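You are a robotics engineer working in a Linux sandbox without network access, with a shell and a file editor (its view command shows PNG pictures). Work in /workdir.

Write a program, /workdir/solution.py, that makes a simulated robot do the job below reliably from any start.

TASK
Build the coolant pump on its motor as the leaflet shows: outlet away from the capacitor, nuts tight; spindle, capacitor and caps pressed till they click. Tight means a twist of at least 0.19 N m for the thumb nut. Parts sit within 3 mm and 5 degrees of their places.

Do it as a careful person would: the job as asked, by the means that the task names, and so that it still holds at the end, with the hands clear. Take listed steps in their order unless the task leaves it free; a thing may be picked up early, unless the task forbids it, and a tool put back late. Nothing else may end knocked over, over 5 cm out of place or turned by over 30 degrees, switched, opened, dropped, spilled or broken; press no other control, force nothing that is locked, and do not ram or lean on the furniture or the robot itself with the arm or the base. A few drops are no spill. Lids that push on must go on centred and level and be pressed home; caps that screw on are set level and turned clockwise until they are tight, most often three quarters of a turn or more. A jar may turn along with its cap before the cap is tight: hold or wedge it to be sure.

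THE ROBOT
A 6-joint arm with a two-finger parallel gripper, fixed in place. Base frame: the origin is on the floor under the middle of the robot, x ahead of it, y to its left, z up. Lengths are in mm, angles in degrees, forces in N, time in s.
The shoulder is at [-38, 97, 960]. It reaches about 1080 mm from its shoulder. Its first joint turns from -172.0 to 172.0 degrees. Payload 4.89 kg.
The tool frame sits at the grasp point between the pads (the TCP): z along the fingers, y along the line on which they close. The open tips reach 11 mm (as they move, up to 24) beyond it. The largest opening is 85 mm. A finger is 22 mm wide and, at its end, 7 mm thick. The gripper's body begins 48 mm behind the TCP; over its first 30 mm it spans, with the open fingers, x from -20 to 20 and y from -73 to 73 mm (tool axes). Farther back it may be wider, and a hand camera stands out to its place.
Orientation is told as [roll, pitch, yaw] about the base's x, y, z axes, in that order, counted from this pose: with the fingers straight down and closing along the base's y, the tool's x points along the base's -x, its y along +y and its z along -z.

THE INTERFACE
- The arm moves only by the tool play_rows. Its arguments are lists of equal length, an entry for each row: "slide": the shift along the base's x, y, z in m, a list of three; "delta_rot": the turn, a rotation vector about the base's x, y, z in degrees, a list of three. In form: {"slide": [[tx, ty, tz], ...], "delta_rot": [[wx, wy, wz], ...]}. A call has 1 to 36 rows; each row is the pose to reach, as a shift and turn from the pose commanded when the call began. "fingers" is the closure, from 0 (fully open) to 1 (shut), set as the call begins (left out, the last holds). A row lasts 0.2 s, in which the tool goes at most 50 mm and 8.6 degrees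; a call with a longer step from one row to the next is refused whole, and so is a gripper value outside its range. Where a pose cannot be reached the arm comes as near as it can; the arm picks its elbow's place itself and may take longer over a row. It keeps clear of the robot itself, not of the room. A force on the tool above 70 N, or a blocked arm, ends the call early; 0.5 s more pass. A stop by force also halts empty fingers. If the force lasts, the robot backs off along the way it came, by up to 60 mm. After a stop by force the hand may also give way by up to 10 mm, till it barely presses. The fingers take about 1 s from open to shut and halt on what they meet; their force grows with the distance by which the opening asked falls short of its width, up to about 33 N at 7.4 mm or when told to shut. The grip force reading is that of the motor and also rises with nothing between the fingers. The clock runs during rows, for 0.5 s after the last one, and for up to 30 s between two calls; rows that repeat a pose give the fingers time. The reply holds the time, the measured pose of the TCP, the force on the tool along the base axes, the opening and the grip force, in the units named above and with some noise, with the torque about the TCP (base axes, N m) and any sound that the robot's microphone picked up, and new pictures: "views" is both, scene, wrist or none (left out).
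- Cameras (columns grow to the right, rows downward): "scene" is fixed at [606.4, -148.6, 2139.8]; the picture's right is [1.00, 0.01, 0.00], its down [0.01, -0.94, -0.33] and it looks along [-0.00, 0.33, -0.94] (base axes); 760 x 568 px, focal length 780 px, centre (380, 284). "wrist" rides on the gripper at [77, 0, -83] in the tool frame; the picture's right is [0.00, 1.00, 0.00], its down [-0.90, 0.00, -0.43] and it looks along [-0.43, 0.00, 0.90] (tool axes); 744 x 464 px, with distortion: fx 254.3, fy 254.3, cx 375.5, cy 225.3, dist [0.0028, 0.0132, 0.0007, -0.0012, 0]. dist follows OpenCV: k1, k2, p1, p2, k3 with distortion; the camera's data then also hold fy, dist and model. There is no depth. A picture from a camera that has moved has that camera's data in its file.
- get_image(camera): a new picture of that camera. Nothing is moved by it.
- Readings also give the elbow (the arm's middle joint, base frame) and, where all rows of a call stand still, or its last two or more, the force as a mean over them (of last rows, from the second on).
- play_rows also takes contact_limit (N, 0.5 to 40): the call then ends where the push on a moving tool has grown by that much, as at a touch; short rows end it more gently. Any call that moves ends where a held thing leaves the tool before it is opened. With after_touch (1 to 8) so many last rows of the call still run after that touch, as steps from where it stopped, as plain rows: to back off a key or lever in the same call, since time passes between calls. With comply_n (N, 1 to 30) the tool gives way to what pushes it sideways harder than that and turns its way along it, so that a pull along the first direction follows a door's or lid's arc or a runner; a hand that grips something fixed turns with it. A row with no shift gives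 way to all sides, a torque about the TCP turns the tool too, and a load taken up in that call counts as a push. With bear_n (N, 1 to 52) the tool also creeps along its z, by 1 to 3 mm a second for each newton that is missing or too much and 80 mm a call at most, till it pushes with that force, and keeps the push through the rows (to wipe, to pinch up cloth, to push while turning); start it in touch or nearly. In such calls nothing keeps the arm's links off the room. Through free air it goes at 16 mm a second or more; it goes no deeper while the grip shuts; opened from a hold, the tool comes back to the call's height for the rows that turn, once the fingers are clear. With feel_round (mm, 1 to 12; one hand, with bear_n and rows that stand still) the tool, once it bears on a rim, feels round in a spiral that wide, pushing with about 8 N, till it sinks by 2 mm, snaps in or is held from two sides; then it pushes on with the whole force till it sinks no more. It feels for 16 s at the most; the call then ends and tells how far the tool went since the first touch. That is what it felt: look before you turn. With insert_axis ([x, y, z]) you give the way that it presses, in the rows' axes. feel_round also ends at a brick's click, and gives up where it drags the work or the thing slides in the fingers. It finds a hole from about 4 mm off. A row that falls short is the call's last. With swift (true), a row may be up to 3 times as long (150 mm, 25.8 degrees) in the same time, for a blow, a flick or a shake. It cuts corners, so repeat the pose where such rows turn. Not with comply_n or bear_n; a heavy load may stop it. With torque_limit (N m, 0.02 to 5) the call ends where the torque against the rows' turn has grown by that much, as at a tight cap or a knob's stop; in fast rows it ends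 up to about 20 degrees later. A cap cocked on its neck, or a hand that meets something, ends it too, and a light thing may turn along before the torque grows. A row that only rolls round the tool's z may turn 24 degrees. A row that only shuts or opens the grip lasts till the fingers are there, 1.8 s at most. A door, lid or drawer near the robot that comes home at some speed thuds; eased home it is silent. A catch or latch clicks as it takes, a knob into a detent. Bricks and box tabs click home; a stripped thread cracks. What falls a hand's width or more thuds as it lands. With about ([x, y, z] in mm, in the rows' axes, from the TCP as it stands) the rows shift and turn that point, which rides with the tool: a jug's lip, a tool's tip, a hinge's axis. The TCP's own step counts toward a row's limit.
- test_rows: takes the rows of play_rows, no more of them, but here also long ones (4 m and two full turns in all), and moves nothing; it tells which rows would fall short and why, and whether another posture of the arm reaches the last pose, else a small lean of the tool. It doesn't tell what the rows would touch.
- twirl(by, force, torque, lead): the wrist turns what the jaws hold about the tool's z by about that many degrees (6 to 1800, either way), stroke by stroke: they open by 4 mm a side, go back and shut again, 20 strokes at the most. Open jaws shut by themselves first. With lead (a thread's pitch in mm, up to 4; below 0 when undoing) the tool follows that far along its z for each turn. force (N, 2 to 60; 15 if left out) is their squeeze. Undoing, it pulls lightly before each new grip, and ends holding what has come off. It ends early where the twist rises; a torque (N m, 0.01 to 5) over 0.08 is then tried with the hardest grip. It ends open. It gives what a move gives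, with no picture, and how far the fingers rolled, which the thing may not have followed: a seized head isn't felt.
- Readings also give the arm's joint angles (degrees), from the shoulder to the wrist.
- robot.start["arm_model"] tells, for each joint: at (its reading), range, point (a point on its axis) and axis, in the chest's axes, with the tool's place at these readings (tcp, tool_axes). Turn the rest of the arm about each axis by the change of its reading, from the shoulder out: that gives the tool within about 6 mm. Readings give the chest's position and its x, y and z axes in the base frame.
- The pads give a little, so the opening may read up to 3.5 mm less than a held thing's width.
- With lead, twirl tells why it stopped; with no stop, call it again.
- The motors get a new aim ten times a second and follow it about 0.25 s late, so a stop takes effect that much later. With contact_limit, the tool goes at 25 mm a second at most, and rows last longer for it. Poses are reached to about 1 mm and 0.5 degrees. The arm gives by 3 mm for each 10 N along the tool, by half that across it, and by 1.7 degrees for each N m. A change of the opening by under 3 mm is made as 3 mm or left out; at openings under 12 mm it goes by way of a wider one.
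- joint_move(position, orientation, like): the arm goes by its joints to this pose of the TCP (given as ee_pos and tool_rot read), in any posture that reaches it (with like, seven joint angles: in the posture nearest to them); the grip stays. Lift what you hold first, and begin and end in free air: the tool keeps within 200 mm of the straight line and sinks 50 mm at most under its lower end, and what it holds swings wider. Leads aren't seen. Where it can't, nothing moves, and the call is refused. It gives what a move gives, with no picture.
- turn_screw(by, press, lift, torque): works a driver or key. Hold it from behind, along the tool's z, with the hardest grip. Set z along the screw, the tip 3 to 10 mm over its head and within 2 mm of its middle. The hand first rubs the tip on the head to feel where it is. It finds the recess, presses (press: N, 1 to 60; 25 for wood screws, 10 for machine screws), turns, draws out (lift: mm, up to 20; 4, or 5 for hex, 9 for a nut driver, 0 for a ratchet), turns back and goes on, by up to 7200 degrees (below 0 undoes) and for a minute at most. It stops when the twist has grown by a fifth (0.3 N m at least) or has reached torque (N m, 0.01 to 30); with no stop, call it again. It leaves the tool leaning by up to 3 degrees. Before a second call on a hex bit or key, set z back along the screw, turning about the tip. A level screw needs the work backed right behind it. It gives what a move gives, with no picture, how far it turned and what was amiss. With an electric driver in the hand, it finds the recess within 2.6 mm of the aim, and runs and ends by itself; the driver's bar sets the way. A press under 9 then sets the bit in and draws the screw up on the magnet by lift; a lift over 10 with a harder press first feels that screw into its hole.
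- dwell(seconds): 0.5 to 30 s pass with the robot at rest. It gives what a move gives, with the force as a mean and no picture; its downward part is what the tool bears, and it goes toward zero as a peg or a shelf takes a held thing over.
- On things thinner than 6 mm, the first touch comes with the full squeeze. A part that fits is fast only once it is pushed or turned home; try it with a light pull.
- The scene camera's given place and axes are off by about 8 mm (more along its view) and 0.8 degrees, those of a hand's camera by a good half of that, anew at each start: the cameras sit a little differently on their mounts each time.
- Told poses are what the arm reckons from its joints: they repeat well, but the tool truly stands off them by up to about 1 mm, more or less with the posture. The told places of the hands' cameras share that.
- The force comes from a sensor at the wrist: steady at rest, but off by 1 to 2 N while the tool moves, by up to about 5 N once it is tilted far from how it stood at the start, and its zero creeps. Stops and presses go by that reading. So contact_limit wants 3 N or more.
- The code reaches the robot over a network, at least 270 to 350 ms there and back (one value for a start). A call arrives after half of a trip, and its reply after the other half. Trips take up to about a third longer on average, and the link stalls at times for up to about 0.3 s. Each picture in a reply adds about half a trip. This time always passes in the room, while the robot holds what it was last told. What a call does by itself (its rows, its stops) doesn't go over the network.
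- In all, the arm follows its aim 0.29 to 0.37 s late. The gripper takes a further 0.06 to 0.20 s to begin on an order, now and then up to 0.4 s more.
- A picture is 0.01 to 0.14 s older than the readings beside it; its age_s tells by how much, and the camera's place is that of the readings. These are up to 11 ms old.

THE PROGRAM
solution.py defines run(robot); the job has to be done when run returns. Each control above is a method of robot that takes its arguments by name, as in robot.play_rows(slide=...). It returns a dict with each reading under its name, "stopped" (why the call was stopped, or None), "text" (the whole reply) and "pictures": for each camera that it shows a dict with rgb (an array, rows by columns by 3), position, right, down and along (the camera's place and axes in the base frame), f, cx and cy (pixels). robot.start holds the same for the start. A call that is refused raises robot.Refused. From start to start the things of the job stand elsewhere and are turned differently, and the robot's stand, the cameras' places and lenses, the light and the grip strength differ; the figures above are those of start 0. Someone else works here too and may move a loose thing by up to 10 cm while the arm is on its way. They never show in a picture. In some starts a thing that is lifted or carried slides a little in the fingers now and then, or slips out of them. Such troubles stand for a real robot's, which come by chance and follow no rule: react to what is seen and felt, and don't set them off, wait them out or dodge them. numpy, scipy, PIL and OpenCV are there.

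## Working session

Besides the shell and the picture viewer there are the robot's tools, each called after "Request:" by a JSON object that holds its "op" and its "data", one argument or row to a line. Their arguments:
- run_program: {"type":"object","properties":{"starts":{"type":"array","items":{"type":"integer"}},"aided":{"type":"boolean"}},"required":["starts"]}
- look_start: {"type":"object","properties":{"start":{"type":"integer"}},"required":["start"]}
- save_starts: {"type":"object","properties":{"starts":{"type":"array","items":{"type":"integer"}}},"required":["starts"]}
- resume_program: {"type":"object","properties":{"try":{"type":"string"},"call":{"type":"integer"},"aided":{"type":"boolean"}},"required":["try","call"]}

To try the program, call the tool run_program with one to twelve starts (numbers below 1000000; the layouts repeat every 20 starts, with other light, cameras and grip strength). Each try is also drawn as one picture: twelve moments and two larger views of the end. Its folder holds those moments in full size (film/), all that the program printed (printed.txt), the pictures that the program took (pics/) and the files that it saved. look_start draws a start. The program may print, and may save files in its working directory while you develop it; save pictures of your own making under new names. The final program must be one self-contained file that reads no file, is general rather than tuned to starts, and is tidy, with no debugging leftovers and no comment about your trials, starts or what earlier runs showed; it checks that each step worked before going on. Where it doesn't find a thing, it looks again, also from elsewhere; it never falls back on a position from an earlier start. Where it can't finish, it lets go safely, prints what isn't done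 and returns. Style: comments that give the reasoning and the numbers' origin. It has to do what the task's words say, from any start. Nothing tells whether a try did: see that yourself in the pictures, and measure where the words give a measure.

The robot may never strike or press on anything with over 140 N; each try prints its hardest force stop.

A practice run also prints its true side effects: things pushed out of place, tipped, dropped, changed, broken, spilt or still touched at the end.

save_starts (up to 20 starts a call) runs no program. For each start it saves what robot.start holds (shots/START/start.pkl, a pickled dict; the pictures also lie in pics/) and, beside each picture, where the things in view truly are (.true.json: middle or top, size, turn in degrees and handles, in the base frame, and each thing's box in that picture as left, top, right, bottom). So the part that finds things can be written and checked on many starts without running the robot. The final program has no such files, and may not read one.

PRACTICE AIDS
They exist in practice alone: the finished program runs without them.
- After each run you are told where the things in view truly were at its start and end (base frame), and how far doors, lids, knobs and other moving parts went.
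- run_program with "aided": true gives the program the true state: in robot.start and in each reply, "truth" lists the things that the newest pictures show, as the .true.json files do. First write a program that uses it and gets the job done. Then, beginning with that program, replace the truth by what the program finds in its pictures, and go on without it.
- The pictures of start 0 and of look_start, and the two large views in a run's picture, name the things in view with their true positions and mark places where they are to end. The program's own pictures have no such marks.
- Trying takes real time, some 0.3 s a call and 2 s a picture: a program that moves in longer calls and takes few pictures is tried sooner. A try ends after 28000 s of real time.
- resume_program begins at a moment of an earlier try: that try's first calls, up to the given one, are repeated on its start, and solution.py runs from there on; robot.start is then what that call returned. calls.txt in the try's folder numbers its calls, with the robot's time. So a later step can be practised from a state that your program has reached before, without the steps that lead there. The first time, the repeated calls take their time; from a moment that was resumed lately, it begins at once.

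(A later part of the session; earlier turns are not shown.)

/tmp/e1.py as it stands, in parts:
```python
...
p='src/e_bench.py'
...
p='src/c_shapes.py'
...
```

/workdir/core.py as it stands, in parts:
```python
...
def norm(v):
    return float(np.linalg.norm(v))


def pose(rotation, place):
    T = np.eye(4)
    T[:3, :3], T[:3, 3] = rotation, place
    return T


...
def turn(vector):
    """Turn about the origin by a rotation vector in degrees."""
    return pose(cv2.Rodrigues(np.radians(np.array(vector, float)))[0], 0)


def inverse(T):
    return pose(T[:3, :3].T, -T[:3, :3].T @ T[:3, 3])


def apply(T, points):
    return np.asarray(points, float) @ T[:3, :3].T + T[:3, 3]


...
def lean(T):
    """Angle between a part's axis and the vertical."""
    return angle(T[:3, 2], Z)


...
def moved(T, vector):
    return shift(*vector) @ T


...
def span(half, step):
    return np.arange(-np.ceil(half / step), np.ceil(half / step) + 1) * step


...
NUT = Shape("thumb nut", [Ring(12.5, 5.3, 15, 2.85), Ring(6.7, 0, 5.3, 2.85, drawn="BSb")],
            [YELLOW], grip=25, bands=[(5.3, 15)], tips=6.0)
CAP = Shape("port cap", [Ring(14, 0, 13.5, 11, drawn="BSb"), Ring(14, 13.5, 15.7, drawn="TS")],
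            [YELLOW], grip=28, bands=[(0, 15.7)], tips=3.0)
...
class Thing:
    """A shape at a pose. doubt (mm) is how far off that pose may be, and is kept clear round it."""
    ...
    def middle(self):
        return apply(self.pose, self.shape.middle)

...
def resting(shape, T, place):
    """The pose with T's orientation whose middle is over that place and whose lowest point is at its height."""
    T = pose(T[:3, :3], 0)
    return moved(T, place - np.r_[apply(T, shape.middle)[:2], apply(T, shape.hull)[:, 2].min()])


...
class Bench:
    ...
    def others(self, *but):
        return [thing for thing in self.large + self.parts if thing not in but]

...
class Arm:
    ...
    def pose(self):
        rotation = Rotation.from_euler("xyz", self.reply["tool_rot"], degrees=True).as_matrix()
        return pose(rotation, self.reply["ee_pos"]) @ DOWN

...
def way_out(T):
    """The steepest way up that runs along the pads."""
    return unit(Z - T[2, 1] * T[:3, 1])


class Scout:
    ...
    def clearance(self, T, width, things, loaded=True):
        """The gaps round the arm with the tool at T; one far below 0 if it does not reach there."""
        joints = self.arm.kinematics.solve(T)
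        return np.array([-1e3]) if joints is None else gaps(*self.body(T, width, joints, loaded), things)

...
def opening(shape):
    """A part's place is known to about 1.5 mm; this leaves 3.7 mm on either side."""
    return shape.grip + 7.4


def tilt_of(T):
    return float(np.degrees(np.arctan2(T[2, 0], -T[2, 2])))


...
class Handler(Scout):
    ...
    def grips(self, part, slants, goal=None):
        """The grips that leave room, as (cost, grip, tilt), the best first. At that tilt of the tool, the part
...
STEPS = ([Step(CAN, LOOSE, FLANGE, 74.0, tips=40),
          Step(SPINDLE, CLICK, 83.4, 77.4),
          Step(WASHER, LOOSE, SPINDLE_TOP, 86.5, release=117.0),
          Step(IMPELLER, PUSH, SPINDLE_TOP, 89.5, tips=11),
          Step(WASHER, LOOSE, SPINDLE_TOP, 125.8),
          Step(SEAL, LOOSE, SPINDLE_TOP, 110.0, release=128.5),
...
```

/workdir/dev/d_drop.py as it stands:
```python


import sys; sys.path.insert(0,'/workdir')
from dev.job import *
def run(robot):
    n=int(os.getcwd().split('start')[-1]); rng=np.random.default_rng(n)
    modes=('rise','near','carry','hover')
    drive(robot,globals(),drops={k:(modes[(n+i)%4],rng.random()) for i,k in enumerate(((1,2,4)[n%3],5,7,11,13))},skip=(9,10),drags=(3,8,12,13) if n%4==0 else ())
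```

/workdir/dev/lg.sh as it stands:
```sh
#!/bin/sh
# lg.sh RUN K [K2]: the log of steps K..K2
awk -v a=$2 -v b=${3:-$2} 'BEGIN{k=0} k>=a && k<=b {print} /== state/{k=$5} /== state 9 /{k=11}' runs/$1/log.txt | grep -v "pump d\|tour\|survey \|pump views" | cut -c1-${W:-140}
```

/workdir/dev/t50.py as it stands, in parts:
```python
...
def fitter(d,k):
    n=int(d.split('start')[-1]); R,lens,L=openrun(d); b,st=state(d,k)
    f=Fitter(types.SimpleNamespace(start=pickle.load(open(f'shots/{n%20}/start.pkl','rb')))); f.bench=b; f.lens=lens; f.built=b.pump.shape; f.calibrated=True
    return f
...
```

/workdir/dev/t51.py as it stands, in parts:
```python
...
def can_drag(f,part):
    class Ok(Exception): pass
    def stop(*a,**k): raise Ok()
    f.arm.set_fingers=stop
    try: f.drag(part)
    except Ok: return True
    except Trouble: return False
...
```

```bash
cd /workdir; cat src/c_shapes.py; sh dev/lg.sh 036_start131 7 13 | grep -v "push\|lower\|hold d\|locate" | tail -n +75 | head -90 | cut -c1-130
```

```text
# ---------------------------------------------------------------------------
# The shapes of things, measured from close pictures (mm; origin at the middle of the foot, z up)
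# ---------------------------------------------------------------------------

BENCH = 740.0        # nominal height of the bench; the motor's pictures refine it
BOARD = 10.0         # thickness of the two parts boards
FLANGE = 104.0       # the motor's flange, over the bench
STUD_TOP = 153.0
STUDS = [(35.36 * a, 35.36 * b) for a, b in ((1, 1), (-1, -1), (1, -1), (-1, 1))]   # crosswise, on a 100 mm circle
SOCKET_X = -90.0     # the capacitor's socket, from the motor's axis; the outlet is to point the other way
SOCKET_TOP = 94.0
OUTLET_X = 70.0      # the casing's outlet, from its axis
LUG_TOP = 40.0
PORT_TOP = 73.0


MAT, GREY, DARK, YELLOW, RED = range(5)      # classes of colour


class Shape:
    """A kind of thing. A part is taken by the width grip, between the two heights of one of its bands; from straight
    above, the fingertips go down to the height tips. A ring that is pinched by its wall has that wall at offset."""

    def __init__(self, name, solids, colours=(), grip=0.0, bands=(), tips=0.0, offset=0.0, is_round=True):
        self.name, self.solids, self.colours, self.is_round = name, solids, colours, is_round
        self.grip, self.bands, self.tips, self.offset = grip, bands, tips, offset
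        self.hull = np.vstack([s.corners() for s in solids])
        self.height = self.hull[:, 2].max()
        self.middle = np.array([0, 0, self.height / 2])
        self.radius = np.linalg.norm(self.hull - self.middle, axis=1).max()
        self.pitch = float(np.clip(self.radius / 14, 1.0, 6.0))      # spacing of the points along its edges
        self.thin = min(self.height, grip) <= 6     # only held if the fingertips stand on whatever it lies on

    def looks_like(self, other):
        return bool(set(self.colours) & set(other.colours))

    def core(self):
        """Points all through it, and their distances from its skin (below 0 inside)."""
        low, high = self.hull.min(0), self.hull.max(0)
        P = np.vstack([self.hull, (low + high) / 2 + grid(*(span(half, self.pitch) for half in (high - low) / 2))])
        depth = distance_to(self.solids, np.eye(4), P)
        return P[depth < 1], depth[depth < 1]


CAN = Shape("magnet can", [Ring(17.7, 0, 30, 16, drawn="BS"), Ring(16, 0, 2, drawn=""), Ring(29, 30, 36, 15.9),
                           Ring(25.2, 36, 39.8, 22.1, drawn="Tt"), Ring(9.2, 2, 7.5, 4.8, drawn="Tt")],
            [YELLOW], grip=58, bands=[(30, 36)], tips=31.0)
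SPINDLE = Shape("spindle", [Ring(3, 0, 6, drawn="BS"), Ring(5.5, 6, 9), Ring(3, 9, 56.5, drawn="TS")],
                [GREY], grip=6, bands=[(46, 56), (32, 42), (18, 28)], tips=42.0)
WASHER = Shape("thrust washer", [Ring(9, 0, 3, 3.8)], [RED], grip=18, bands=[(0, 3)], tips=-0.5)
IMPELLER = Shape("impeller", [Ring(14.5, 0, 27, 3, drawn="BSb"), Ring(21.1, 27, 29, 3, drawn="B"),
                              Ring(8.6, 29, 36.3, 3, drawn="Tt")], [GREY, DARK], grip=42, bands=[(27, 33)], tips=26.5)
SEAL = Shape("seal", [Ring(29, 1.2, 2.3, 25.4, drawn="Tt")], [RED], grip=5.6, bands=[(0, 3.5)], tips=-1.5, offset=26.3)
OUTLET = [Box((36, -8, 12), (OUTLET_X, 8, 28)), Ring(10.3, 12.5, PORT_TOP, at=(OUTLET_X, 0))]
CASING = Shape("casing", [Ring(37, 0, 38), Ring(10.3, 38, PORT_TOP, drawn="TS")] + OUTLET
               + [Ring(9.4, 0, LUG_TOP, 3.35, at) for at in STUDS],
               [DARK], grip=20.6, bands=[(52, 73)], tips=46.0, is_round=False)
NUT = Shape("thumb nut", [Ring(12.5, 5.3, 15, 2.85), Ring(6.7, 0, 5.3, 2.85, drawn="BSb")],
            [YELLOW], grip=25, bands=[(5.3, 15)], tips=6.0)
CAP = Shape("port cap", [Ring(14, 0, 13.5, 11, drawn="BSb"), Ring(14, 13.5, 15.7, drawn="TS")],
            [YELLOW], grip=28, bands=[(0, 15.7)], tips=3.0)
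# The black band lies nearer to the capacitor's top, as the leaflet draws it.
CAPACITOR = Shape("capacitor", [Ring(12.4, 0.6, 28.3, drawn="BS"), Ring(12.4, 28.3, 40, drawn="TBS"),
                                Ring(12.4, 40, 57.2, drawn="TS")], [GREY, DARK], grip=25, tips=36.0,
                  bands=[(32, 52), (18, 38), (3, 20)])

MOTOR = Shape("motor", [Ring(60, 94, FLANGE, 20.2, drawn="TBt"), Ring(41, 8, 93.5, 18.8, drawn="t"),
                        Box((-105, -74.7, 0), (75, 74.7, 8), True), Box((-110, -22, 40), (-40, 22, 76.2), True),
                        Ring(17, 76.2, SOCKET_TOP, 14, (SOCKET_X, 0), "Tt"),
                        Box((-98, -68, 0), (68, 68, 12))]       # things on the base plate lie 4 mm over its rim
              + [Ring(2.8, FLANGE, STUD_TOP, at=at, drawn="S") for at in STUDS], is_round=False)

# The board with the small parts: two cups, the seal's bridge, a pin and three posts.
WASHER_POSTS, SPINDLE_POST, SEAL_BRIDGE = [(60, -75), (0, -75)], (60, -15), (-45, 60)
KIT_BOARD = Shape("parts board", [Box((-100, -110, 0), (100, 110, BOARD), True), Ring(22, BOARD, 42, 18.5, (50, 60)),
                                  Ring(16.5, BOARD, 20, 13.3, (-65, -50)), Ring(2.5, BOARD, 20, at=(-5, -10), drawn=""),
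                                  Box((-82, 52, BOARD), (-8, 68, 20), True), Ring(11.5, 20, 24, 0, SEAL_BRIDGE, "T")]
                  + [Ring(6.5, BOARD, 19.5, 0, at, "") for at in WASHER_POSTS]
                  + [Ring(6.5, BOARD, 19.5, 3.3, SPINDLE_POST, "")], is_round=False)
STOCK = ([(WASHER, (*at, 19.7)) for at in WASHER_POSTS]
         + [(SPINDLE, (*SPINDLE_POST, 13.8)), (SEAL, (*SEAL_BRIDGE, 20))])
BARE_BOARD = Shape("second board", [Box((-110, -120, 0), (110, 120, BOARD), True)], is_round=False)
# The leaflet is an A3 sheet that leans back by 28 degrees; steps of 30 mm stand for the slope.
LEAFLET = Shape("leaflet", [Box((-225, z * np.tan(np.radians(28)), z), (225, 195, z + 30)) for z in range(0, 270, 30)]
                + [Box((-212, -0.5, -1), (212, 0.5, 0.5), True)],
                is_round=False)


PALM = Box((-20, -73, -110), (20, 73, -48))


def fingertip(width):
    """How far the tips reach beyond the TCP: the fingers swing on 57.5 mm links, from 11 mm when open to 24."""
    return 11.0 + np.sqrt(57.5 ** 2 - (width / 2 - 5.5) ** 2) - 44.0


def fingers(width):
    """Pad, back and knuckle of both fingers, in the tool frame."""
    tip, w = fingertip(width), width / 2
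    return [box for s in (-1, 1) for box in (Box((-11, s * w, tip - 38), (11, s * (w + 7.5), tip)),
                                             Box((-8, s * w, tip - 38), (8, s * (w + 14), tip - 7)),
                                             Box((-19, s * w, tip - 64), (19, s * (w + 34), tip - 37)))]


@functools.lru_cache(maxsize=None)
def hand_points(width):
    """Points over the hand, and the room to leave round each: none at the pads, more on the rougher outline."""
    side = 64 + width / 8
    body = [Box((-20, -side, -110), (20, side, -48)),
            Box((62, -16, -135), (99, 16, -76)),          # the camera with its bracket
            Box((-57, -19, -125), (-30, 19, -88))]        # the box across from it
    boxes = zip(fingers(width) + body, (3.5, 6, 7) * 2 + (8,) * 3, (0, 1, 3) * 2 + (4,) * 3)
    points = [(box.skin(pitch), room) for box, pitch, room in boxes]
    return np.vstack([p for p, _ in points]), np.concatenate([np.full(len(p), room) for p, room in points])


class Thing:
    """A shape at a pose. doubt (mm) is how far off that pose may be, and is kept clear round it."""

    def __init__(self, shape, T, doubt=0.0, stock=False):
        self.shape, self.pose, self.doubt = shape, T, doubt
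        self.share = self.evidence = 0.0        # how well it fitted the pictures
        self.stock = stock                      # whether it stands in its place on the parts board

    @property
    def middle(self):
        return apply(self.pose, self.shape.middle)

    @property
    def sure(self):
        """True fits gather 3 to 20 times the part's radius as evidence; chance fits hardly reach 2.5 times."""
        return self.evidence > 2.5 * self.shape.radius

    def distance(self, P):
        return distance_to(self.shape.solids, self.pose, P) - self.doubt

    def hides(self, P, eye):
        return hidden_by(self.shape.solids, self.pose, P, eye)

    def may_hide(self, centre, radius, eye):
        """A quick test by bounding balls: can it be in the way to anything in that ball?"""
        way = eye - centre
        nearest = centre + way * np.clip((self.middle - centre) @ way / (way @ way), 0, 1)
        return norm(nearest - self.middle) < self.shape.radius + radius


[813 3813] == state 9 call 813 real 4114
[817 3833] inspect port cap -> port cap at [493.4 254.2 746.6] lean 0 sh 0.82 ev 196
[824 3862] picked tilt -0.00 slant 0.00 width 27.70
[824 3862] DROP carry [507.1 325.2 948.1] from goal [-13.5 -70.8  31.4]
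[827 3868] TROUBLE Trouble('the part slipped out of the fingers')
[837 3901] recovered []
[843 3949] inspect port cap -> port cap at [568.2 129.3 747.2] lean 0 sh 0.79 ev 185
[849 3966] picked tilt -0.00 slant 0.00 width 28.10
[871 4032] == state 12 call 871 real 4333
[889 4151] inspect port cap -> port cap at [486.4 339.5 759.4] lean 180 sh 0.59 ev 129
[890 4166] TROUBLE NoWay('there is no clear way for the arm')
[900 4198] recovered []
[909 4286] inspect port cap -> port cap at [486.2 339.5 760.5] lean 180 sh 0.58 ev 122
[910 4302] TROUBLE NoWay('there is no clear way for the arm')
[921 4336] recovered []
[930 4424] inspect port cap -> port cap at [486.4 339.8 759.8] lean 180 sh 0.60 ev 135
[933 4437] inspect port cap -> port cap at [486.5 339.  758.9] lean 180 sh 0.55 ev 53
[936 4474] inspect port cap -> None
[939 4495] inspect port cap -> thumb nut at [487.6 341.2 760.9] lean 0 sh 0.54 ev 44
[942 4520] inspect port cap -> thumb nut at [439.9 389.2 762.1] lean 85 sh 0.40 ev 1
[945 4547] inspect thumb nut -> thumb nut at [553.6 299.8 748.7] lean 180 sh 0.61 ev 106
[949 4576] inspect thumb nut -> thumb nut at [529.5 184.8 747. ] lean 0 sh 0.68 ev 129
[953 4601] inspect thumb nut -> thumb nut at [671.5  50.2 747. ] lean 0 sh 0.62 ev 103
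[1008 4821] inspect port cap -> None
[1012 4838] inspect port cap -> port cap at [486.1 339.5 760.5] lean 180 sh 0.58 ev 121
[1013 4853] TROUBLE NoWay('there is no clear way for the arm')
[1023 4886] recovered []
[1032 4976] inspect port cap -> port cap at [486.4 339.7 759.5] lean 180 sh 0.58 ev 120
[1035 4989] inspect port cap -> None
[1038 5026] inspect port cap -> port cap at [486.7 340.  758.6] lean 0 sh 0.61 ev 44
[1042 5069] inspect port cap -> None
[1045 5087] inspect port cap -> None
[1048 5115] inspect thumb nut -> thumb nut at [553.5 299.7 748. ] lean 180 sh 0.61 ev 112
[1052 5144] inspect thumb nut -> thumb nut at [529.3 184.8 747.4] lean 0 sh 0.68 ev 130
[1056 5169] inspect thumb nut -> thumb nut at [671.3  50.1 747.2] lean 0 sh 0.69 ev 132
[1111 5382] inspect port cap -> None
[1115 5398] inspect port cap -> port cap at [486.3 339.7 759.4] lean 180 sh 0.58 ev 120
[1116 5414] TROUBLE NoWay('there is no clear way for the arm')
[1126 5447] recovered []
[1135 5534] inspect port cap -> port cap at [486.1 339.6 759.1] lean 180 sh 0.55 ev 95
[1138 5571] inspect port cap -> port cap at [487.5 341.1 758.6] lean 166 sh 0.64 ev 100
[1142 5613] inspect port cap -> None
[1145 5630] inspect port cap -> None
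[1148 5656] inspect thumb nut -> thumb nut at [553.4 299.8 747.9] lean 180 sh 0.60 ev 106
[1152 5685] inspect thumb nut -> thumb nut at [529.5 184.7 747.1] lean 0 sh 0.68 ev 127
[1156 5709] inspect thumb nut -> thumb nut at [671.4  50.1 747. ] lean 0 sh 0.69 ev 131
[1210 5916] inspect port cap -> port cap at [486.3 339.7 759.9] lean 180 sh 0.59 ev 132
[1211 5930] TROUBLE NoWay('there is no clear way for the arm')
[1221 5962] recovered []
[1230 6048] inspect port cap -> port cap at [486.3 339.7 759. ] lean 180 sh 0.61 ev 132
[1233 6084] inspect port cap -> None
[1236 6106] inspect port cap -> port cap at [486.2 339.6 759.8] lean 180 sh 0.56 ev 110
[1239 6129] inspect port cap -> port cap at [486.8 339.9 758.7] lean 180 sh 0.65 ev 73
[1243 6168] inspect thumb nut -> thumb nut at [529.5 184.8 747. ] lean 0 sh 0.68 ev 127
[1246 6183] inspect thumb nut -> thumb nut at [553.5 299.7 747.9] lean 180 sh 0.60 ev 107
[1250 6211] inspect thumb nut -> thumb nut at [671.4  50.2 747.1] lean 0 sh 0.69 ev 132
[1306 6433] inspect port cap -> None
[1310 6450] inspect port cap -> port cap at [486.3 339.7 759.4] lean 180 sh 0.57 ev 113
[1311 6465] TROUBLE NoWay('there is no clear way for the arm')
[1311 6465] FAILED 12
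[1313 6470] == state 13 call 1313 real 6823
[1323 6549] inspect capacitor -> None
[1327 6578] inspect capacitor -> None
[1331 6628] inspect capacitor -> capacitor at [237.1 558.7 761.9] lean 90 sh 0.55 ev 130
[1340 6662] picked tilt 44.78 slant -45.00 width 24.30
[1343 6684] DROP hover [466.7 468.2 843.7] from goal [ 0.  0. 10.]
[1346 6689] TROUBLE Trouble('the part slipped out of the fingers')
[1359 6738] recovered []
[1375 6792] == state 14 call 1375 real 7173
```

```bash
cd /workdir; python3 build.py dev/d_drop.py >/dev/null; cat build.py; cat > dev/t71.py <<'EOF'
from dev.t51 import *
f=fitter('036_start135',13); b=f.bench; step=STEPS[12]
print([(p.shape.name,p.middle.round()) for p in b.parts]); print(b.pump.pose)
part=[p for p in b.parts if p.shape is CAP][0]
print('local',apply(inverse(b.pump.pose),part.middle),lean(part.pose))
for goal in (90,100,180):
    G=f.grips(part,span(180,5),goal); print(goal,len(G))
    for c,g,t in G[:6]:
        T=part.pose@g; things=b.others(part)
        print('  cost %.1f tilt %.0f slant %.0f set %.0f'%(c,tilt_of(T),tilt_of(g),t),[round(f.clearance(moved(T,d*way_out(T)),opening(CAP),things,False).min(),1) for d in (0,10,20,32,45,70,100,130,160)],'|',[round(f.clearance(moved(T,-d*T[:3,2]),opening(CAP),things,False).min(),1) for d in (10,20,32,45,70,100)])
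print(can_drag(f,part))
EOF
python3 -m dev.t71
cat > dev/t72.py <<'EOF'
from dev.t51 import *
f=fitter('036_start131',8); b=f.bench; step=STEPS[7]
print([(p.shape.name,p.middle.round(),round(lean(p.pose))) for p in b.parts]); print(b.pump.pose[:3,3],[x.pose[:3,3] for x in b.boards],f.base)
b.parts=[p for p in b.parts if norm(p.middle[:2]-(558,274))>15]
for yaw in range(0,360,30):
    T=resting(NUT,turn(yaw*Z)@turn(90*Y),np.array([558,274,740.])); part=Thing(NUT,T,1.)
    print(yaw,[(goal,[(round(c,1),round(tilt_of(T@g)),round(t)) for c,g,t in f.grips(part,span(180,5),goal)[:1]]) for goal in (0,12,90)])
EOF
python3 -m dev.t72
```

```text
import glob,sys,re
s=''.join(open(f).read() for f in sorted(glob.glob('/workdir/src/*.py')))
open('/workdir/core.py','w').write(s)
if len(sys.argv)>1:
    if sys.argv[1]=='final':
        s=re.sub(r'(?m)^ +log\(.*\n','',s); extra=''
        assert not re.search(r'(?<![.\w])log\(',s) and max(map(len,s.splitlines()))<=120
    else: extra=open(sys.argv[1]).read()
    open('/workdir/solution.py','w').write((s+extra).rstrip()+'\n'); compile(s+extra,'solution.py','exec')
[('something', array([ 448., 1034.,  772.])), ('something', array([1111.,  430.,  772.])), ('capacitor', array([1160.,  375.,  761.])), ('thumb nut', array([659., 306., 758.])), ('thumb nut', array([737., 193., 758.])), ('something', array([1126.,  366.,  754.])), ('port cap', array([538., 462., 759.]))]
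[[  0.69  -0.72  -0.   542.62]
 [  0.72   0.69   0.   531.54]
 [ -0.    -0.     1.   739.49]
 [  0.     0.     0.     1.  ]]
local [-53.89 -44.95  19.9 ] 180.0
90 14
  cost 10.3 tilt 55 slant -125 set -35 [np.float64(1.2), np.float64(1.6), np.float64(1.6), np.float64(1.6), np.float64(1.8), np.float64(-5.4), np.float64(-3.9), np.float64(-3.8), np.float64(14.7)] | [np.float64(6.9), np.float64(12.6), np.float64(19.5), np.float64(27.1), np.float64(46.6), np.float64(70.7)]
  cost 10.5 tilt 55 slant -125 set -35 [np.float64(1.2), np.float64(4.0), np.float64(4.0), np.float64(3.0), np.float64(2.8), np.float64(-6.6), np.float64(-3.8), np.float64(-5.3), np.float64(14.2)] | [np.float64(6.9), np.float64(12.6), np.float64(19.5), np.float64(28.6), np.float64(44.9), np.float64(63.8)]
  cost 10.7 tilt 55 slant -125 set -35 [np.float64(1.2), np.float64(-1.9), np.float64(-1.9), np.float64(-1.9), np.float64(-0.4), np.float64(-4.1), np.float64(-0.9), np.float64(-1.4), np.float64(16.0)] | [np.float64(5.3), np.float64(11.8), np.float64(19.5), np.float64(27.0), np.float64(43.7), np.float64(67.9)]
  cost 10.8 tilt 55 slant -125 set -35 [np.float64(1.2), np.float64(1.3), np.float64(1.3), np.float64(-2.3), np.float64(-4.2), np.float64(-6.6), np.float64(-4.1), np.float64(-5.0), np.float64(14.2)] | [np.float64(6.9), np.float64(12.6), np.float64(19.7), np.float64(29.9), np.float64(38.4), np.float64(55.6)]
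  cost 11.5 tilt 50 slant -130 set -40 [np.float64(0.7), np.float64(2.2), np.float64(2.2), np.float64(2.2), np.float64(2.2), np.float64(-5.2), np.float64(-3.3), np.float64(-4.2), np.float64(15.0)] | [np.float64(7.2), np.float64(13.6), np.float64(21.3), np.float64(29.8), np.float64(46.8), np.float64(66.0)]
  cost 11.9 tilt 50 slant -130 set -40 [np.float64(0.7), np.float64(4.6), np.float64(4.6), np.float64(1.1), np.float64(1.1), np.float64(-6.7), np.float64(-4.0), np.float64(-5.1), np.float64(14.0)] | [np.float64(7.2), np.float64(13.6), np.float64(21.3), np.float64(31.1), np.float64(40.8), np.float64(59.1)]
100 14
  cost 10.0 tilt 55 slant -125 set -25 [np.float64(0.6), np.float64(0.8), np.float64(0.8), np.float64(0.8), np.float64(0.9), np.float64(-6.0), np.float64(-3.7), np.float64(-4.5), np.float64(14.0)] | [np.float64(6.3), np.float64(12.1), np.float64(18.9), np.float64(26.5), np.float64(45.7), np.float64(69.9)]
  cost 10.2 tilt 55 slant -125 set -25 [np.float64(0.6), np.float64(3.3), np.float64(3.3), np.float64(2.4), np.float64(1.9), np.float64(-6.8), np.float64(-4.4), np.float64(-5.6), np.float64(13.6)] | [np.float64(6.3), np.float64(12.1), np.float64(18.9), np.float64(27.8), np.float64(44.5), np.float64(63.1)]
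  cost 10.4 tilt 55 slant -125 set -25 [np.float64(0.6), np.float64(-2.6), np.float64(-2.6), np.float64(-2.6), np.float64(-1.1), np.float64(-5.0), np.float64(-1.4), np.float64(-2.0), np.float64(15.1)] | [np.float64(4.9), np.float64(11.1), np.float64(18.9), np.float64(26.4), np.float64(42.9), np.float64(67.1)]
  cost 10.5 tilt 55 slant -125 set -25 [np.float64(0.6), np.float64(0.7), np.float64(0.7), np.float64(-3.1), np.float64(-5.0), np.float64(-6.8), np.float64(-4.9), np.float64(-5.0), np.float64(13.6)] | [np.float64(6.3), np.float64(12.1), np.float64(19.0), np.float64(29.0), np.float64(38.1), np.float64(54.8)]
  cost 10.8 tilt 50 slant -130 set -30 [np.float64(0.9), np.float64(0.3), np.float64(0.3), np.float64(0.3), np.float64(0.3), np.float64(-5.4), np.float64(-3.8), np.float64(-4.5), np.float64(14.5)] | [np.float64(7.3), np.float64(13.8), np.float64(21.5), np.float64(29.8), np.float64(44.8), np.float64(63.9)]
  cost 11.4 tilt 50 slant -130 set -30 [np.float64(0.9), np.float64(2.8), np.float64(2.8), np.float64(-0.9), np.float64(-0.7), np.float64(-6.9), np.float64(-4.9), np.float64(-5.2), np.float64(13.9)] | [np.float64(7.3), np.float64(13.8), np.float64(21.5), np.float64(30.7), np.float64(38.9), np.float64(57.0)]
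180 14
  cost 10.5 tilt 55 slant -125 set 55 [np.float64(0.9), np.float64(1.2), np.float64(1.2), np.float64(1.2), np.float64(1.3), np.float64(-5.7), np.float64(-3.9), np.float64(-4.2), np.float64(14.3)] | [np.float64(6.6), np.float64(12.4), np.float64(19.2), np.float64(26.8), np.float64(46.2), np.float64(70.3)]
  cost 10.7 tilt 55 slant -125 set 55 [np.float64(0.9), np.float64(3.6), np.float64(3.6), np.float64(2.7), np.float64(2.3), np.float64(-6.9), np.float64(-4.0), np.float64(-5.6), np.float64(13.9)] | [np.float64(6.6), np.float64(12.4), np.float64(19.2), np.float64(28.2), np.float64(44.7), np.float64(63.4)]
  cost 11.0 tilt 55 slant -125 set 55 [np.float64(0.9), np.float64(-2.2), np.float64(-2.2), np.float64(-2.2), np.float64(-0.7), np.float64(-4.5), np.float64(-1.2), np.float64(-1.7), np.float64(15.5)] | [np.float64(5.1), np.float64(11.5), np.float64(19.2), np.float64(26.7), np.float64(43.3), np.float64(67.5)]
  cost 11.0 tilt 50 slant -130 set 50 [np.float64(0.9), np.float64(0.3), np.float64(0.3), np.float64(0.3), np.float64(0.3), np.float64(-5.4), np.float64(-3.8), np.float64(-4.5), np.float64(14.5)] | [np.float64(7.3), np.float64(13.8), np.float64(21.5), np.float64(29.8), np.float64(44.8), np.float64(63.9)]
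  cost 11.0 tilt 55 slant -125 set 55 [np.float64(0.9), np.float64(1.0), np.float64(1.0), np.float64(-2.7), np.float64(-4.6), np.float64(-6.9), np.float64(-4.5), np.float64(-4.8), np.float64(13.9)] | [np.float64(6.6), np.float64(12.4), np.float64(19.3), np.float64(29.5), np.float64(38.2), np.float64(55.2)]
  cost 11.6 tilt 50 slant -130 set 50 [np.float64(0.9), np.float64(2.8), np.float64(2.8), np.float64(-0.9), np.float64(-0.7), np.float64(-6.9), np.float64(-4.9), np.float64(-5.2), np.float64(13.9)] | [np.float64(7.3), np.float64(13.8), np.float64(21.5), np.float64(30.7), np.float64(38.9), np.float64(57.0)]
False
[('thrust washer', array([342., 471., 761.]), 0), ('thrust washer', array([298., 512., 761.]), 0), ('something', array([463., 977., 772.]), 0), ('something', array([1134.,  348.,  772.]), 0), ('port cap', array([493., 254., 748.]), 0), ('capacitor', array([1158.,  268.,  768.]), 33), ('port cap', array([568., 129., 748.]), 0), ('capacitor', array([237., 558., 761.]), 88), ('thumb nut', array([683., 418., 747.]), 0), ('thumb nut', array([529., 185., 748.]), 0), ('thumb nut', array([671.,  50., 747.]), 0)]
[520.55 395.89 739.69] [array([348.86, 566.94, 740.  ]), array([734.49, 220.03, 740.  ])] [60.   0.1  0. ]
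0 [(0, [(np.float64(4.4), 55, -35)]), (12, [(np.float64(3.0), 50, -28)]), (90, [(np.float64(2.3), 35, 35)])]
30 [(0, [(np.float64(5.1), 55, -35)]), (12, [(np.float64(3.9), 50, -28)]), (90, [(np.float64(4.1), 50, 50)])]
60 [(0, []), (12, []), (90, [(np.float64(4.7), -10, -10)])]
90 [(0, []), (12, []), (90, [(np.float64(4.5), -10, -10)])]
120 [(0, []), (12, []), (90, [(np.float64(4.6), 0, 0)])]
150 [(0, []), (12, []), (90, [(np.float64(4.6), 10, 10)])]
180 [(0, [(np.float64(8.0), 55, -35)]), (12, [(np.float64(5.9), 50, -28)]), (90, [(np.float64(5.1), 40, 40)])]
210 [(0, [(np.float64(4.1), -35, 55)]), (12, [(np.float64(3.3), -30, 48)]), (90, [(np.float64(2.7), 35, 35)])]
240 [(0, [(np.float64(4.5), -35, 55)]), (12, [(np.float64(3.4), -30, 48)]), (90, [(np.float64(2.7), -20, -20)])]
270 [(0, [(np.float64(4.3), -35, 55)]), (12, [(np.float64(3.4), -30, 48)]), (90, [(np.float64(2.6), 30, 30)])]
300 [(0, [(np.float64(4.3), -35, 55)]), (12, [(np.float64(3.1), 50, -28)]), (90, [(np.float64(2.5), 40, 40)])]
330 [(0, [(np.float64(4.4), -35, 55)]), (12, [(np.float64(3.0), 50, -28)]), (90, [(np.float64(2.4), 40, 40)])]
```

```bash
cd /workdir; sh dev/lg.sh 036_start128 5 | grep -v "push\|lower\|locate" | head -50; echo ------134; sh dev/lg.sh 036_start134 11 12 | grep -v "push\|lower\|locate" | head -70
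```

```text
[196 879] inspect seal -> seal at [367.9 658.  761.1] err [-0.1 -0.  -0.9] lean 0/0 sh 0.72 ev 314
[204 916] hold d [-0.8  0.4  0.2] 0 sh 0.82 -0.01 w 5.60 at [369.2 657.8 805.9] err [ 0.2 -0.2 -1.1] lean 0/0
[204 916] picked tilt -0.00 slant 0.00 width 5.60
[204 916] DROP near [537.1 494.8 916.3] from goal [-35.9  30.2  42.2]
[207 925] TROUBLE Trouble('the part slipped out of the fingers')
[218 962] recovered [('ing seal', 511.0, 549.0, 756.0, 149)]
[224 1020] inspect seal -> seal at [511.2 549.7 755.4] err [ 0.2  0.7 -0.6] lean 31/149 sh 0.69 ev 295
[233 1064] hold d [ 1.7  0.  10.5] 18 sh 0.16 0.19 w 5.30 at [498.1 548.3 785.9] err [  5.1   1.3 -12.1] lean 45/152
[233 1064] TROUBLE Trouble('the seal has slid in the fingers')
[237 1100] TROUBLE Trouble('the seal did not come to rest on the mat')
[250 1203] TROUBLE Trouble('the seal did not come to rest on the mat')
[263 1305] TROUBLE Trouble('the seal did not come to rest on the mat')
[263 1305] FAILED 5
[272 1341] == state 6 call 272 real 1759
------134
[345 1741] inspect port cap -> port cap at [510.5 243.7 753.8] err [-0.5 -1.3 -0.2] lean 29/31 sh 0.76 ev 142
[352 1779] hold d [-0.4 -0.   0.1] 0 sh 0.65 0.01 w 27.60 at [510.2 244.2 798.4] err [-0.8  0.2 -0.6] lean 29/31
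[352 1779] picked tilt 9.14 slant -20.00 width 27.60
[358 1806] set down tilt -20.00 0 at [557. 369. 748.] err [ -1.  -1. -51.] lean 1/2
[362 1831] inspect port cap -> port cap at [557.4 369.  747.7] err [-0.6 -1.  -0.3] lean 0/0 sh 0.80 ev 190
[368 1851] hold d [-0.1  0.1  0.3] 0 sh 0.46 0.09 w 28.10 at [557.4 369.2 792. ] err [-0.6 -0.8 -1. ] lean 0/0
[368 1851] picked tilt -0.00 slant 0.00 width 28.10
[368 1851] DROP near [447.9 355.4 950.3] from goal [69.5  8.6 33.1]
[371 1858] TROUBLE Trouble('the part slipped out of the fingers')
[383 1896] recovered [('port cap', 639.0, 357.0, 754.0, 89), ('port cap', 654.0, 332.0, 754.0, 30)]
[392 1958] inspect port cap -> port cap at [638.1 356.4 753.7] err [-0.9 -0.6 -0.3] lean 92/89 sh 0.71 ev 192
[401 2003] dragged [ 0.1 -0.7  0.3]
[411 2046] inspect port cap -> port cap at [634.7 372.5 755. ] err [-0.3 -0.5  1. ] lean 91/90 sh 0.62 ev 139
[420 2081] hold d [ 0.6  0.2 -1.7] 22 sh 0.23 0.15 w 27.60 at [630.2 381.2 800.6] err [-2.8  0.2  2.6] lean 112/89
[420 2081] TROUBLE Trouble('the port cap has slid in the fingers')
[428 2112] set down tilt -19.44 None at [557.  369.  755.9] err [  1.   -1.  -47.1] lean 113/89
[440 2159] recovered [('port cap', 557.0, 370.0, 754.0, 90), ('port cap', 654.0, 332.0, 754.0, 30)]
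[450 2234] inspect port cap -> port cap at [555.  370.  754.4] err [-2.   0.   0.4] lean 94/90 sh 0.63 ev 142
[457 2265] hold d [-2.5 -0.2  2.1] -5 sh 0.38 0.29 w 28.10 at [554.6 369.9 796. ] err [-1.4 -0.1 -3. ] lean 89/90
[457 2265] TROUBLE Trouble('the port cap has slid in the fingers')
[464 2291] set down tilt 48.84 None at [557. 369. 754.] err [ -2.   0. -54.] lean 89/90
[476 2338] recovered [('port cap', 558.0, 369.0, 754.0, 90), ('port cap', 654.0, 332.0, 754.0, 30)]
[486 2415] inspect port cap -> port cap at [557.3 368.  755. ] err [-0.7 -1.   1. ] lean 89/90 sh 0.60 ev 109
[494 2447] hold d [-1.8  0.   2.9] -1 sh 0.47 0.14 w 27.60 at [556.4 368.8 796.6] err [-1.6 -0.2 -2.4] lean 88/90
[494 2447] TROUBLE Trouble('the port cap has slid in the fingers')
[501 2467] set down tilt 48.97 None at [557.  369.  754.1] err [ -1.    0.  -51.9] lean 88/90
[513 2514] recovered [('port cap', 558.0, 369.0, 754.0, 90), ('port cap', 654.0, 332.0, 754.0, 30)]
[523 2593] inspect port cap -> port cap at [557.  369.4 754.3] err [-1.   0.4  0.3] lean 95/90 sh 0.58 ev 109
[531 2625] hold d [-1.2 -0.1  1.2] -6 sh 0.35 0.22 w 28.10 at [557.  369.7 797.4] err [-1.   0.7 -1.6] lean 89/90
[531 2625] TROUBLE Trouble('the port cap has slid in the fingers')
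[531 2625] FAILED 11
[538 2645] set down tilt 49.74 None at [557. 369. 754.] err [ -1.  -1. -52.] lean 89/90
[542 2658] == state 12 call 542 real 3371
[546 2684] inspect port cap -> port cap at [653.1 331.4 754.1] err [-0.9 -0.6  0.1] lean 30/30 sh 0.66 ev 125
[553 2713] hold d [-0.5  0.2  0.3] 0 sh 0.45 0.10 w 27.60 at [656.2 329.3 797.9] err [-0.8 -0.7 -0.1] lean 29/30
[553 2713] picked tilt 29.00 slant 0.00 width 27.60
[554 2734] hold d [-0.5  0.2  0.2] 0 sh 0.47 0.05 w 27.60 at [307.4 346.6 965.1] err [-0.6 -0.4 -0.9] lean 0/0
[555 2736] hold d [-0.5  0.1  0.3] 0 sh 0.49 0.02 w 27.60 at [307.9 346.3 934.9] err [-0.1 -0.7 -1.1] lean 0/0
[573 2779] == state 13 call 573 real 3500
```

```bash
cd /workdir; sh dev/lg.sh 036_start125 5 | grep -v "push\|lower\|locate" | head -30; echo ...; sh dev/lg.sh 036_start125 13 | grep -v "push\|lower\|locate" | head -50; echo ------122; sh dev/lg.sh 036_start122 11 13 | grep -v "push\|lower\|locate" | head -70
```

```text
[189 798] inspect seal -> seal at [309.7 550.3 761.1] err [-0.3  0.3 -0.9] lean 0/0 sh 0.72 ev 312
[198 834] hold d [0.1 0.2 0.1] 0 sh 0.83 -0.05 w 5.70 at [309.9 550.6 805.8] err [-0.1 -0.4 -1.2] lean 0/0
[198 834] picked tilt 0.00 slant 0.00 width 5.70
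[198 834] DROP carry [371.7 455.9 876.3] from goal [-73.8 136.4   2.2]
[201 842] TROUBLE Trouble('the part slipped out of the fingers')
[213 881] recovered [('ing seal', 382.0, 428.0, 752.0, 0)]
[219 942] inspect seal -> seal at [382.4 428.5 749.7] err [ 0.4  0.5 -2.3] lean 0/0 sh 0.82 ev 426
[220 953] TROUBLE NoWay('there is no clear way for the arm')
[234 1001] recovered [('ing seal', 382.0, 428.0, 752.0, 0)]
[238 1052] inspect seal -> seal at [382.4 428.5 750. ] err [ 0.4  0.5 -2. ] lean 0/0 sh 0.79 ev 397
[247 1095] hold d [-2.4  0.1 -1.4] 11 sh 0.21 0.23 w 5.30 at [382.2 426.9 797. ] err [ 1.2  3.9 -0. ] lean 11/1
[247 1095] TROUBLE Trouble('the seal has slid in the fingers')
[248 1099] TROUBLE Trouble('there is no room to set the seal down')
[256 1142] TROUBLE Trouble('there is no room to set the seal down')
[256 1142] FAILED 5
[263 1209] == state 6 call 263 real 1682
...
[459 2327] inspect capacitor -> capacitor at [482.8 523.5 751.9] err [ 0.8  0.5 -0.1] lean 89/90 sh 0.71 ev 273
[467 2369] TROUBLE Trouble('the arm did not get there: stopped in row 10: the arm was blocked (forearm on something outside); the commanded 
[482 2430] recovered [('apacitor', 482.0, 523.0, 752.0, 90)]
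[486 2466] inspect capacitor -> capacitor at [482.7 523.6 752.1] err [0.7 0.6 0.1] lean 89/90 sh 0.73 ev 303
[491 2498] TROUBLE Trouble('the arm did not get there: stopped in row 11: the arm was blocked (forearm on something outside); the commanded 
[506 2556] recovered [('apacitor', 482.0, 523.0, 752.0, 90)]
[510 2594] inspect capacitor -> capacitor at [482.7 523.6 752.1] err [0.7 0.6 0.1] lean 89/90 sh 0.73 ev 303
[520 2677] inspect capacitor -> None
[524 2730] inspect capacitor -> None
[527 2746] inspect capacitor -> None
[531 2771] inspect capacitor -> None
[589 3016] inspect capacitor -> None
[592 3033] inspect capacitor -> None
[596 3059] inspect capacitor -> capacitor at [482.7 523.6 751.9] err [ 0.7  0.6 -0.1] lean 89/90 sh 0.73 ev 298
[602 3095] TROUBLE Trouble('the arm did not get there: stopped in row 11: the arm was blocked (forearm on something outside); the commanded 
[618 3161] recovered [('apacitor', 482.0, 523.0, 752.0, 90)]
[622 3198] inspect capacitor -> capacitor at [482.7 523.5 751.8] err [ 0.7  0.5 -0.2] lean 89/90 sh 0.71 ev 285
[632 3275] inspect capacitor -> None
[636 3328] inspect capacitor -> None
[641 3353] inspect capacitor -> None
[645 3381] inspect capacitor -> None
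[706 3637] inspect capacitor -> None
[710 3663] inspect capacitor -> capacitor at [482.8 523.6 751.9] err [ 0.8  0.6 -0.1] lean 89/90 sh 0.73 ev 301
[716 3687] hold d [ 0.2  0.  -0.1] 0 sh 0.58 -0.02 w 24.30 at [482.6 523.3 796.5] err [ 0.6  0.3 -0.5] lean 89/90
[716 3687] picked tilt -9.06 slant 80.00 width 24.30
[722 3715] set down tilt -10.00 90 at [539.  474.  752.4] err [  0.    0.  -50.6] lean 90/91
[726 3736] inspect capacitor -> capacitor at [539.  474.2 751.9] err [ 1.   0.2 -0.1] lean 89/90 sh 0.76 ev 324
[733 3770] hold d [-0.1 -0.1 -0.1] -1 sh 0.61 0.02 w 24.70 at [538.7 483.5 795.7] err [ 0.7 -0.5 -0.3] lean 89/90
[733 3770] picked tilt -18.66 slant 70.00 width 24.70
[740 3802] set down tilt 58.00 12 at [554. 474. 770.] err [  1.   0. -51.] lean 13/13
[744 3825] inspect capacitor -> capacitor at [551.1 480.4 767.8] err [ 0.1  0.4 -1.2] lean 180/0 sh 0.57 ev 153
[751 3875] hold d [ 0.2 -0.  -0. ] 0 sh 0.56 -0.00 w 24.70 at [551.7 480.5 812.4] err [ 0.7 -0.5 -1.6] lean 180/0
[751 3875] picked tilt 55.00 slant -125.00 width 24.70
[758 3909] set down tilt -25.00 100 at [554.  474.  757.2] err [  0.    1.  -49.8] lean 100/80
[763 3936] inspect capacitor -> capacitor at [554.  474.6 752.3] err [-0.   0.6 -0.7] lean 90/90 sh 0.75 ev 310
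[770 3965] hold d [0.2 0.  0.3] 0 sh 0.64 -0.02 w 24.30 at [554.  474.8 797.7] err [ 0.   0.8 -0.3] lean 90/90
[770 3965] picked tilt 34.69 slant -55.00 width 24.30
[770 3965] DROP near [395.6 282.5 940.8] from goal [ 13.5  24.8 107. ]
[773 3975] TROUBLE Trouble('the part slipped out of the fingers')
[784 4014] recovered [('apacitor', 559.0, 534.0, 13.0, 90)]
[806 4164] inspect capacitor -> None
[811 4218] inspect capacitor -> None
[816 4253] inspect capacitor -> None
[820 4278] inspect capacitor -> None
[878 4522] inspect capacitor -> None
[878 4522] TROUBLE Trouble('no capacitor is to be seen')
[892 4579] recovered [('apacitor', 559.0, 534.0, 13.0, 90)]
[906 4703] inspect capacitor -> None
[910 4755] inspect capacitor -> None
[914 4780] inspect capacitor -> None
------122
[299 1592] inspect port cap -> port cap at [382.2 278.8 747.3] err [ 0.2 -0.2 -0.7] lean 0/0 sh 0.85 ev 212
[306 1622] hold d [-0.1  0.   0.2] 0 sh 0.55 0.02 w 27.50 at [382.4 279.  791.9] err [ 0.4  1.  -1.1] lean 0/0
[306 1622] picked tilt -0.00 slant 0.00 width 27.50
[306 1622] DROP near [326.5 410.5 953.7] from goal [ 13.  -30.5  36.7]
[309 1628] TROUBLE Trouble('the part slipped out of the fingers')
[320 1667] recovered [('port cap', 617.0, 154.0, 758.0, 0), ('port cap', 4351.0, -430.0, 14.0, 90), ('port cap', 4368.0, -876.0, 14.0, 90), 
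[326 1714] inspect port cap -> port cap at [617.  154.8 757.3] err [ 0.   0.8 -0.7] lean 0/0 sh 0.81 ev 145
[332 1732] hold d [-0.2  0.2  0.2] 0 sh 0.54 0.05 w 28.10 at [616.9 154.9 802.4] err [-0.1  0.9 -0.6] lean 0/0
[332 1732] picked tilt 0.00 slant 0.00 width 28.10
[333 1755] hold d [-0.3  0.1  0.2] 0 sh 0.57 0.04 w 28.10 at [313.6 440.8 965.2] err [-0.4  0.8 -0.8] lean 0/0
[334 1757] hold d [-0.3  0.   0.2] 0 sh 0.54 0.09 w 28.10 at [313.6 440.6 935.1] err [-0.4  0.6 -0.9] lean 0/0
[353 1803] == state 12 call 353 real 2787
[371 1924] inspect port cap -> thumb nut at [309.6 507.  765.8] err [ -46.4   40.  -125.2] lean 101/0 sh 0.51 ev 65
[374 1939] inspect port cap -> None
[377 1977] inspect port cap -> thumb nut at [310.3 511.1 763.1] err [ -45.7   44.1 -127.9] lean 81/0 sh 0.59 ev 114
[386 2033] inspect port cap -> None
[390 2058] inspect thumb nut -> thumb nut at [659.2 192.8 757.7] err [0.2 0.8 0.7] lean 0/0 sh 0.80 ev 124
[393 2075] inspect thumb nut -> thumb nut at [598.1 266.4 757.5] err [0.1 0.4 0.5] lean 0/0 sh 0.81 ev 126
[396 2089] inspect thumb nut -> thumb nut at [310.1 506.6 762.6] err [ -45.9   39.6 -128.4] lean 102/0 sh 0.51 ev 65
[456 2348] inspect port cap -> None
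[463 2400] inspect port cap -> None
[467 2418] inspect port cap -> None
[467 2418] TROUBLE Trouble('no port cap is to be seen')
[478 2479] recovered [('port cap', 314.0, 441.0, 913.0, 0), ('port cap', 4371.0, -972.0, 14.0, 90)]
[490 2586] inspect port cap -> None
[493 2596] inspect port cap -> None
[496 2633] inspect port cap -> thumb nut at [360.5 495.4 762.1] err [   4.5   28.4 -128.9] lean 102/0 sh 0.53 ev 68
[502 2664] inspect port cap -> None
[506 2689] inspect thumb nut -> thumb nut at [659.3 192.7 757.8] err [0.3 0.7 0.8] lean 0/0 sh 0.82 ev 127
[509 2705] inspect thumb nut -> thumb nut at [598.1 266.4 757.7] err [0.1 0.4 0.7] lean 0/0 sh 0.81 ev 125
[513 2723] inspect thumb nut -> thumb nut at [376.8 489.7 763. ] err [  20.8   22.7 -128. ] lean 91/0 sh 0.52 ev 71
[516 2738] inspect thumb nut -> thumb nut at [376.9 490.  760.5] err [  20.9   23.  -130.5] lean 95/0 sh 0.53 ev 62
[571 2962] inspect port cap -> thumb nut at [376.9 489.5 762.6] err [  20.9   22.5 -128.4] lean 89/0 sh 0.53 ev 74
[574 2976] inspect port cap -> None
[578 3017] inspect port cap -> thumb nut at [313.  509.2 760.1] err [ -43.    42.2 -130.9] lean 90/0 sh 0.58 ev 89
[578 3017] TROUBLE Trouble('no port cap is to be seen')
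[590 3071] recovered [('port cap', 314.0, 441.0, 913.0, 0), ('port cap', 4371.0, -972.0, 14.0, 90)]
[599 3161] inspect port cap -> thumb nut at [307.7 510.7 762.1] err [ -48.3   43.7 -128.9] lean 87/0 sh 0.56 ev 95
[608 3226] inspect port cap -> None
[612 3247] inspect port cap -> thumb nut at [356.4 497.6 762.5] err [   0.4   30.6 -128.5] lean 78/0 sh 0.55 ev 83
[616 3278] inspect thumb nut -> thumb nut at [659.1 192.8 757.5] err [0.1 0.8 0.5] lean 0/0 sh 0.80 ev 123
[619 3294] inspect thumb nut -> thumb nut at [598.1 266.2 757.9] err [0.1 0.2 0.9] lean 0/0 sh 0.78 ev 167
[622 3309] inspect thumb nut -> thumb nut at [311.3 511.1 761.7] err [ -44.7   44.1 -129.3] lean 77/0 sh 0.57 ev 91
[678 3545] inspect port cap -> thumb nut at [310.6 510.4 762.7] err [ -45.4   43.4 -128.3] lean 82/0 sh 0.55 ev 84
[687 3622] inspect port cap -> None
[691 3642] inspect port cap -> thumb nut at [313.1 513.2 787.9] err [ -42.9   46.2 -103.1] lean 85/0 sh 0.48 ev 6
[691 3642] TROUBLE Trouble('no port cap is to be seen')
[702 3702] recovered [('port cap', 314.0, 441.0, 913.0, 0), ('port cap', 4371.0, -972.0, 14.0, 90)]
[711 3787] inspect port cap -> thumb nut at [376.  492.8 760.3] err [  20.    25.8 -130.7] lean 82/0 sh 0.57 ev 65
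[715 3809] inspect port cap -> thumb nut at [311.7 510.9 765.1] err [ -44.3   43.9 -125.9] lean 80/0 sh 0.55 ev 85
[718 3824] inspect port cap -> thumb nut at [330.3 504.3 787.4] err [ -25.7   37.3 -103.6] lean 100/0 sh 0.50 ev 60
[727 3888] inspect port cap -> None
[730 3900] inspect port cap -> thumb nut at [348.2 502.  760.8] err [  -7.8   35.  -130.2] lean 86/0 sh 0.60 ev 88
[734 3929] inspect thumb nut -> thumb nut at [659.2 192.8 757.7] err [0.2 0.8 0.7] lean 0/0 sh 0.78 ev 167
[737 3945] inspect thumb nut -> thumb nut at [598.1 266.3 757.7] err [0.1 0.3 0.7] lean 0/0 sh 0.78 ev 167
[740 3959] inspect thumb nut -> thumb nut at [312.1 509.2 759.3] err [ -43.9   42.2 -131.7] lean 87/0 sh 0.56 ev 33
[743 3985] inspect thumb nut -> thumb nut at [313.  509.7 761.5] err [ -43.    42.7 -129.5] lean 86/0 sh 0.61 ev 115
[746 4013] inspect thumb nut -> thumb nut at [333.3 507.2 765. ] err [ -22.7   40.2 -126. ] lean 78/0 sh 0.55 ev 76
[749 4027] inspect thumb nut -> thumb nut at [342.4 499.5 762.9] err [ -13.6   32.5 -128.1] lean 102/0 sh 0.51 ev 56
[806 4260] inspect port cap -> None
[810 4301] inspect port cap -> thumb nut at [311.1 510.1 762.8] err [ -44.9   43.1 -128.2] lean 89/0 sh 0.58 ev 104
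[814 4325] inspect port cap -> thumb nut at [377.6 492.8 764.2] err [  21.6   25.8 -126.8] lean 80/0 sh 0.54 ev 78
[814 4325] TROUBLE Trouble('no port cap is to be seen')
[824 4368] recovered [('port cap', 314.0, 441.0, 913.0, 0), ('port cap', 4371.0, -972.0, 14.0, 90)]
[833 4457] inspect port cap -> thumb nut at [312.6 508.1 761.5] err [ -43.4   41.1 -129.5] lean 87/0 sh 0.51 ev 63
[836 4471] inspect port cap -> thumb nut at [311.  510.5 766.5] err [ -45.    43.5 -124.5] lean 81/0 sh 0.53 ev 67
[842 4534] inspect port cap -> port cap at [323.1 507.5 778.8] err [   9.1   66.5 -134.2] lean 88/0 sh 0.62 ev 25
[846 4553] inspect port cap -> thumb nut at [377.  489.9 763.5] err [  21.    22.9 -127.5] lean 91/0 sh 0.53 ev 75
[850 4584] inspect thumb nut -> thumb nut at [659.1 192.7 757.5] err [0.1 0.7 0.5] lean 0/0 sh 0.78 ev 171
[853 4601] inspect thumb nut -> thumb nut at [598.  266.4 757.6] err [0.  0.4 0.6] lean 0/0 sh 0.78 ev 170
```

```bash
cd /workdir; cat dev/rec.py | head -60; grep -n "blocked" runs/036_start125/log.txt | head -3 | cut -c1-400; sed -n '460,470p' runs/036_start125/calls.txt | cut -c1-260
```

```text
"""dev: records every reply that has a picture; prints truth comparisons."""
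import pickle,time,copy
import numpy as np
np.set_printoptions(precision=1,suppress=True,linewidth=170)
class Rec:
    def __init__(s,robot,n=0):
        s.robot=robot; s.start=robot.start; s.Refused=robot.Refused; s.shots=[]; s.n=n; s.tag=''; s.truth=robot.start.get('truth'); s.wall=0; s.past=[]; s.seen={}
    def __getattr__(s,name):
        f=getattr(s.robot,name)
        def g(**kw):
            t=time.time(); r=f(**kw); s.n+=1; s.wall+=time.time()-t
            if r.get('stopped') and 'as much as' not in r['stopped'] or 'heard' in r['text']: open('replies.txt','a').write(f'[{s.n}] {name} '+' | '.join(l for l in r['text'].splitlines() if l.startswith(('heard','stop','ee_pos','gripper_w')))+'\n')
            if r.get('pictures'): s.shots.append(s.n); f_=open('shots.stream','ab'); pickle.dump((s.tag,s.n,r),f_); f_.close(); s.truth=r.get('truth'); s.note()
            return r
        return g
    def note(s):
        s.past=(s.past+[s.truth or []])[-9:]
        s.seen={(t['name'],*[round(x/6) for x in t['centre']]):t for tr in s.past for t in tr}
    def save(s): pass
def shots(d):
    import os
    if os.path.exists(f'/workdir/runs/{d}/shots.pkl'): return pickle.load(open(f'/workdir/runs/{d}/shots.pkl','rb'))
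    f=open(f'/workdir/runs/{d}/shots.stream','rb'); out=[]
    while True:
        try: out.append(pickle.load(f))
        except Exception: return out
214:[467 2369] TROUBLE Trouble('the arm did not get there: stopped in row 10: the arm was blocked (forearm on something outside); the commanded pose is now the measured one')
219:[491 2498] TROUBLE Trouble('the arm did not get there: stopped in row 11: the arm was blocked (forearm on something outside); the commanded pose is now the measured one')
233:[602 3095] TROUBLE Trouble('the arm did not get there: stopped in row 11: the arm was blocked (forearm on something outside); the commanded pose is now the measured one')
460 2339.4 s play_rows
461 2347.8 s play_rows
462 2351.9 s play_rows
463 2359.3 s play_rows
464 2361.9 s play_rows
465 2363.5 s play_rows
466 2365.1 s play_rows
467 2368.7 s play_rows
468 2370.4 s play_rows
469 2373.9 s play_rows
470 2380.9 s play_rows
```

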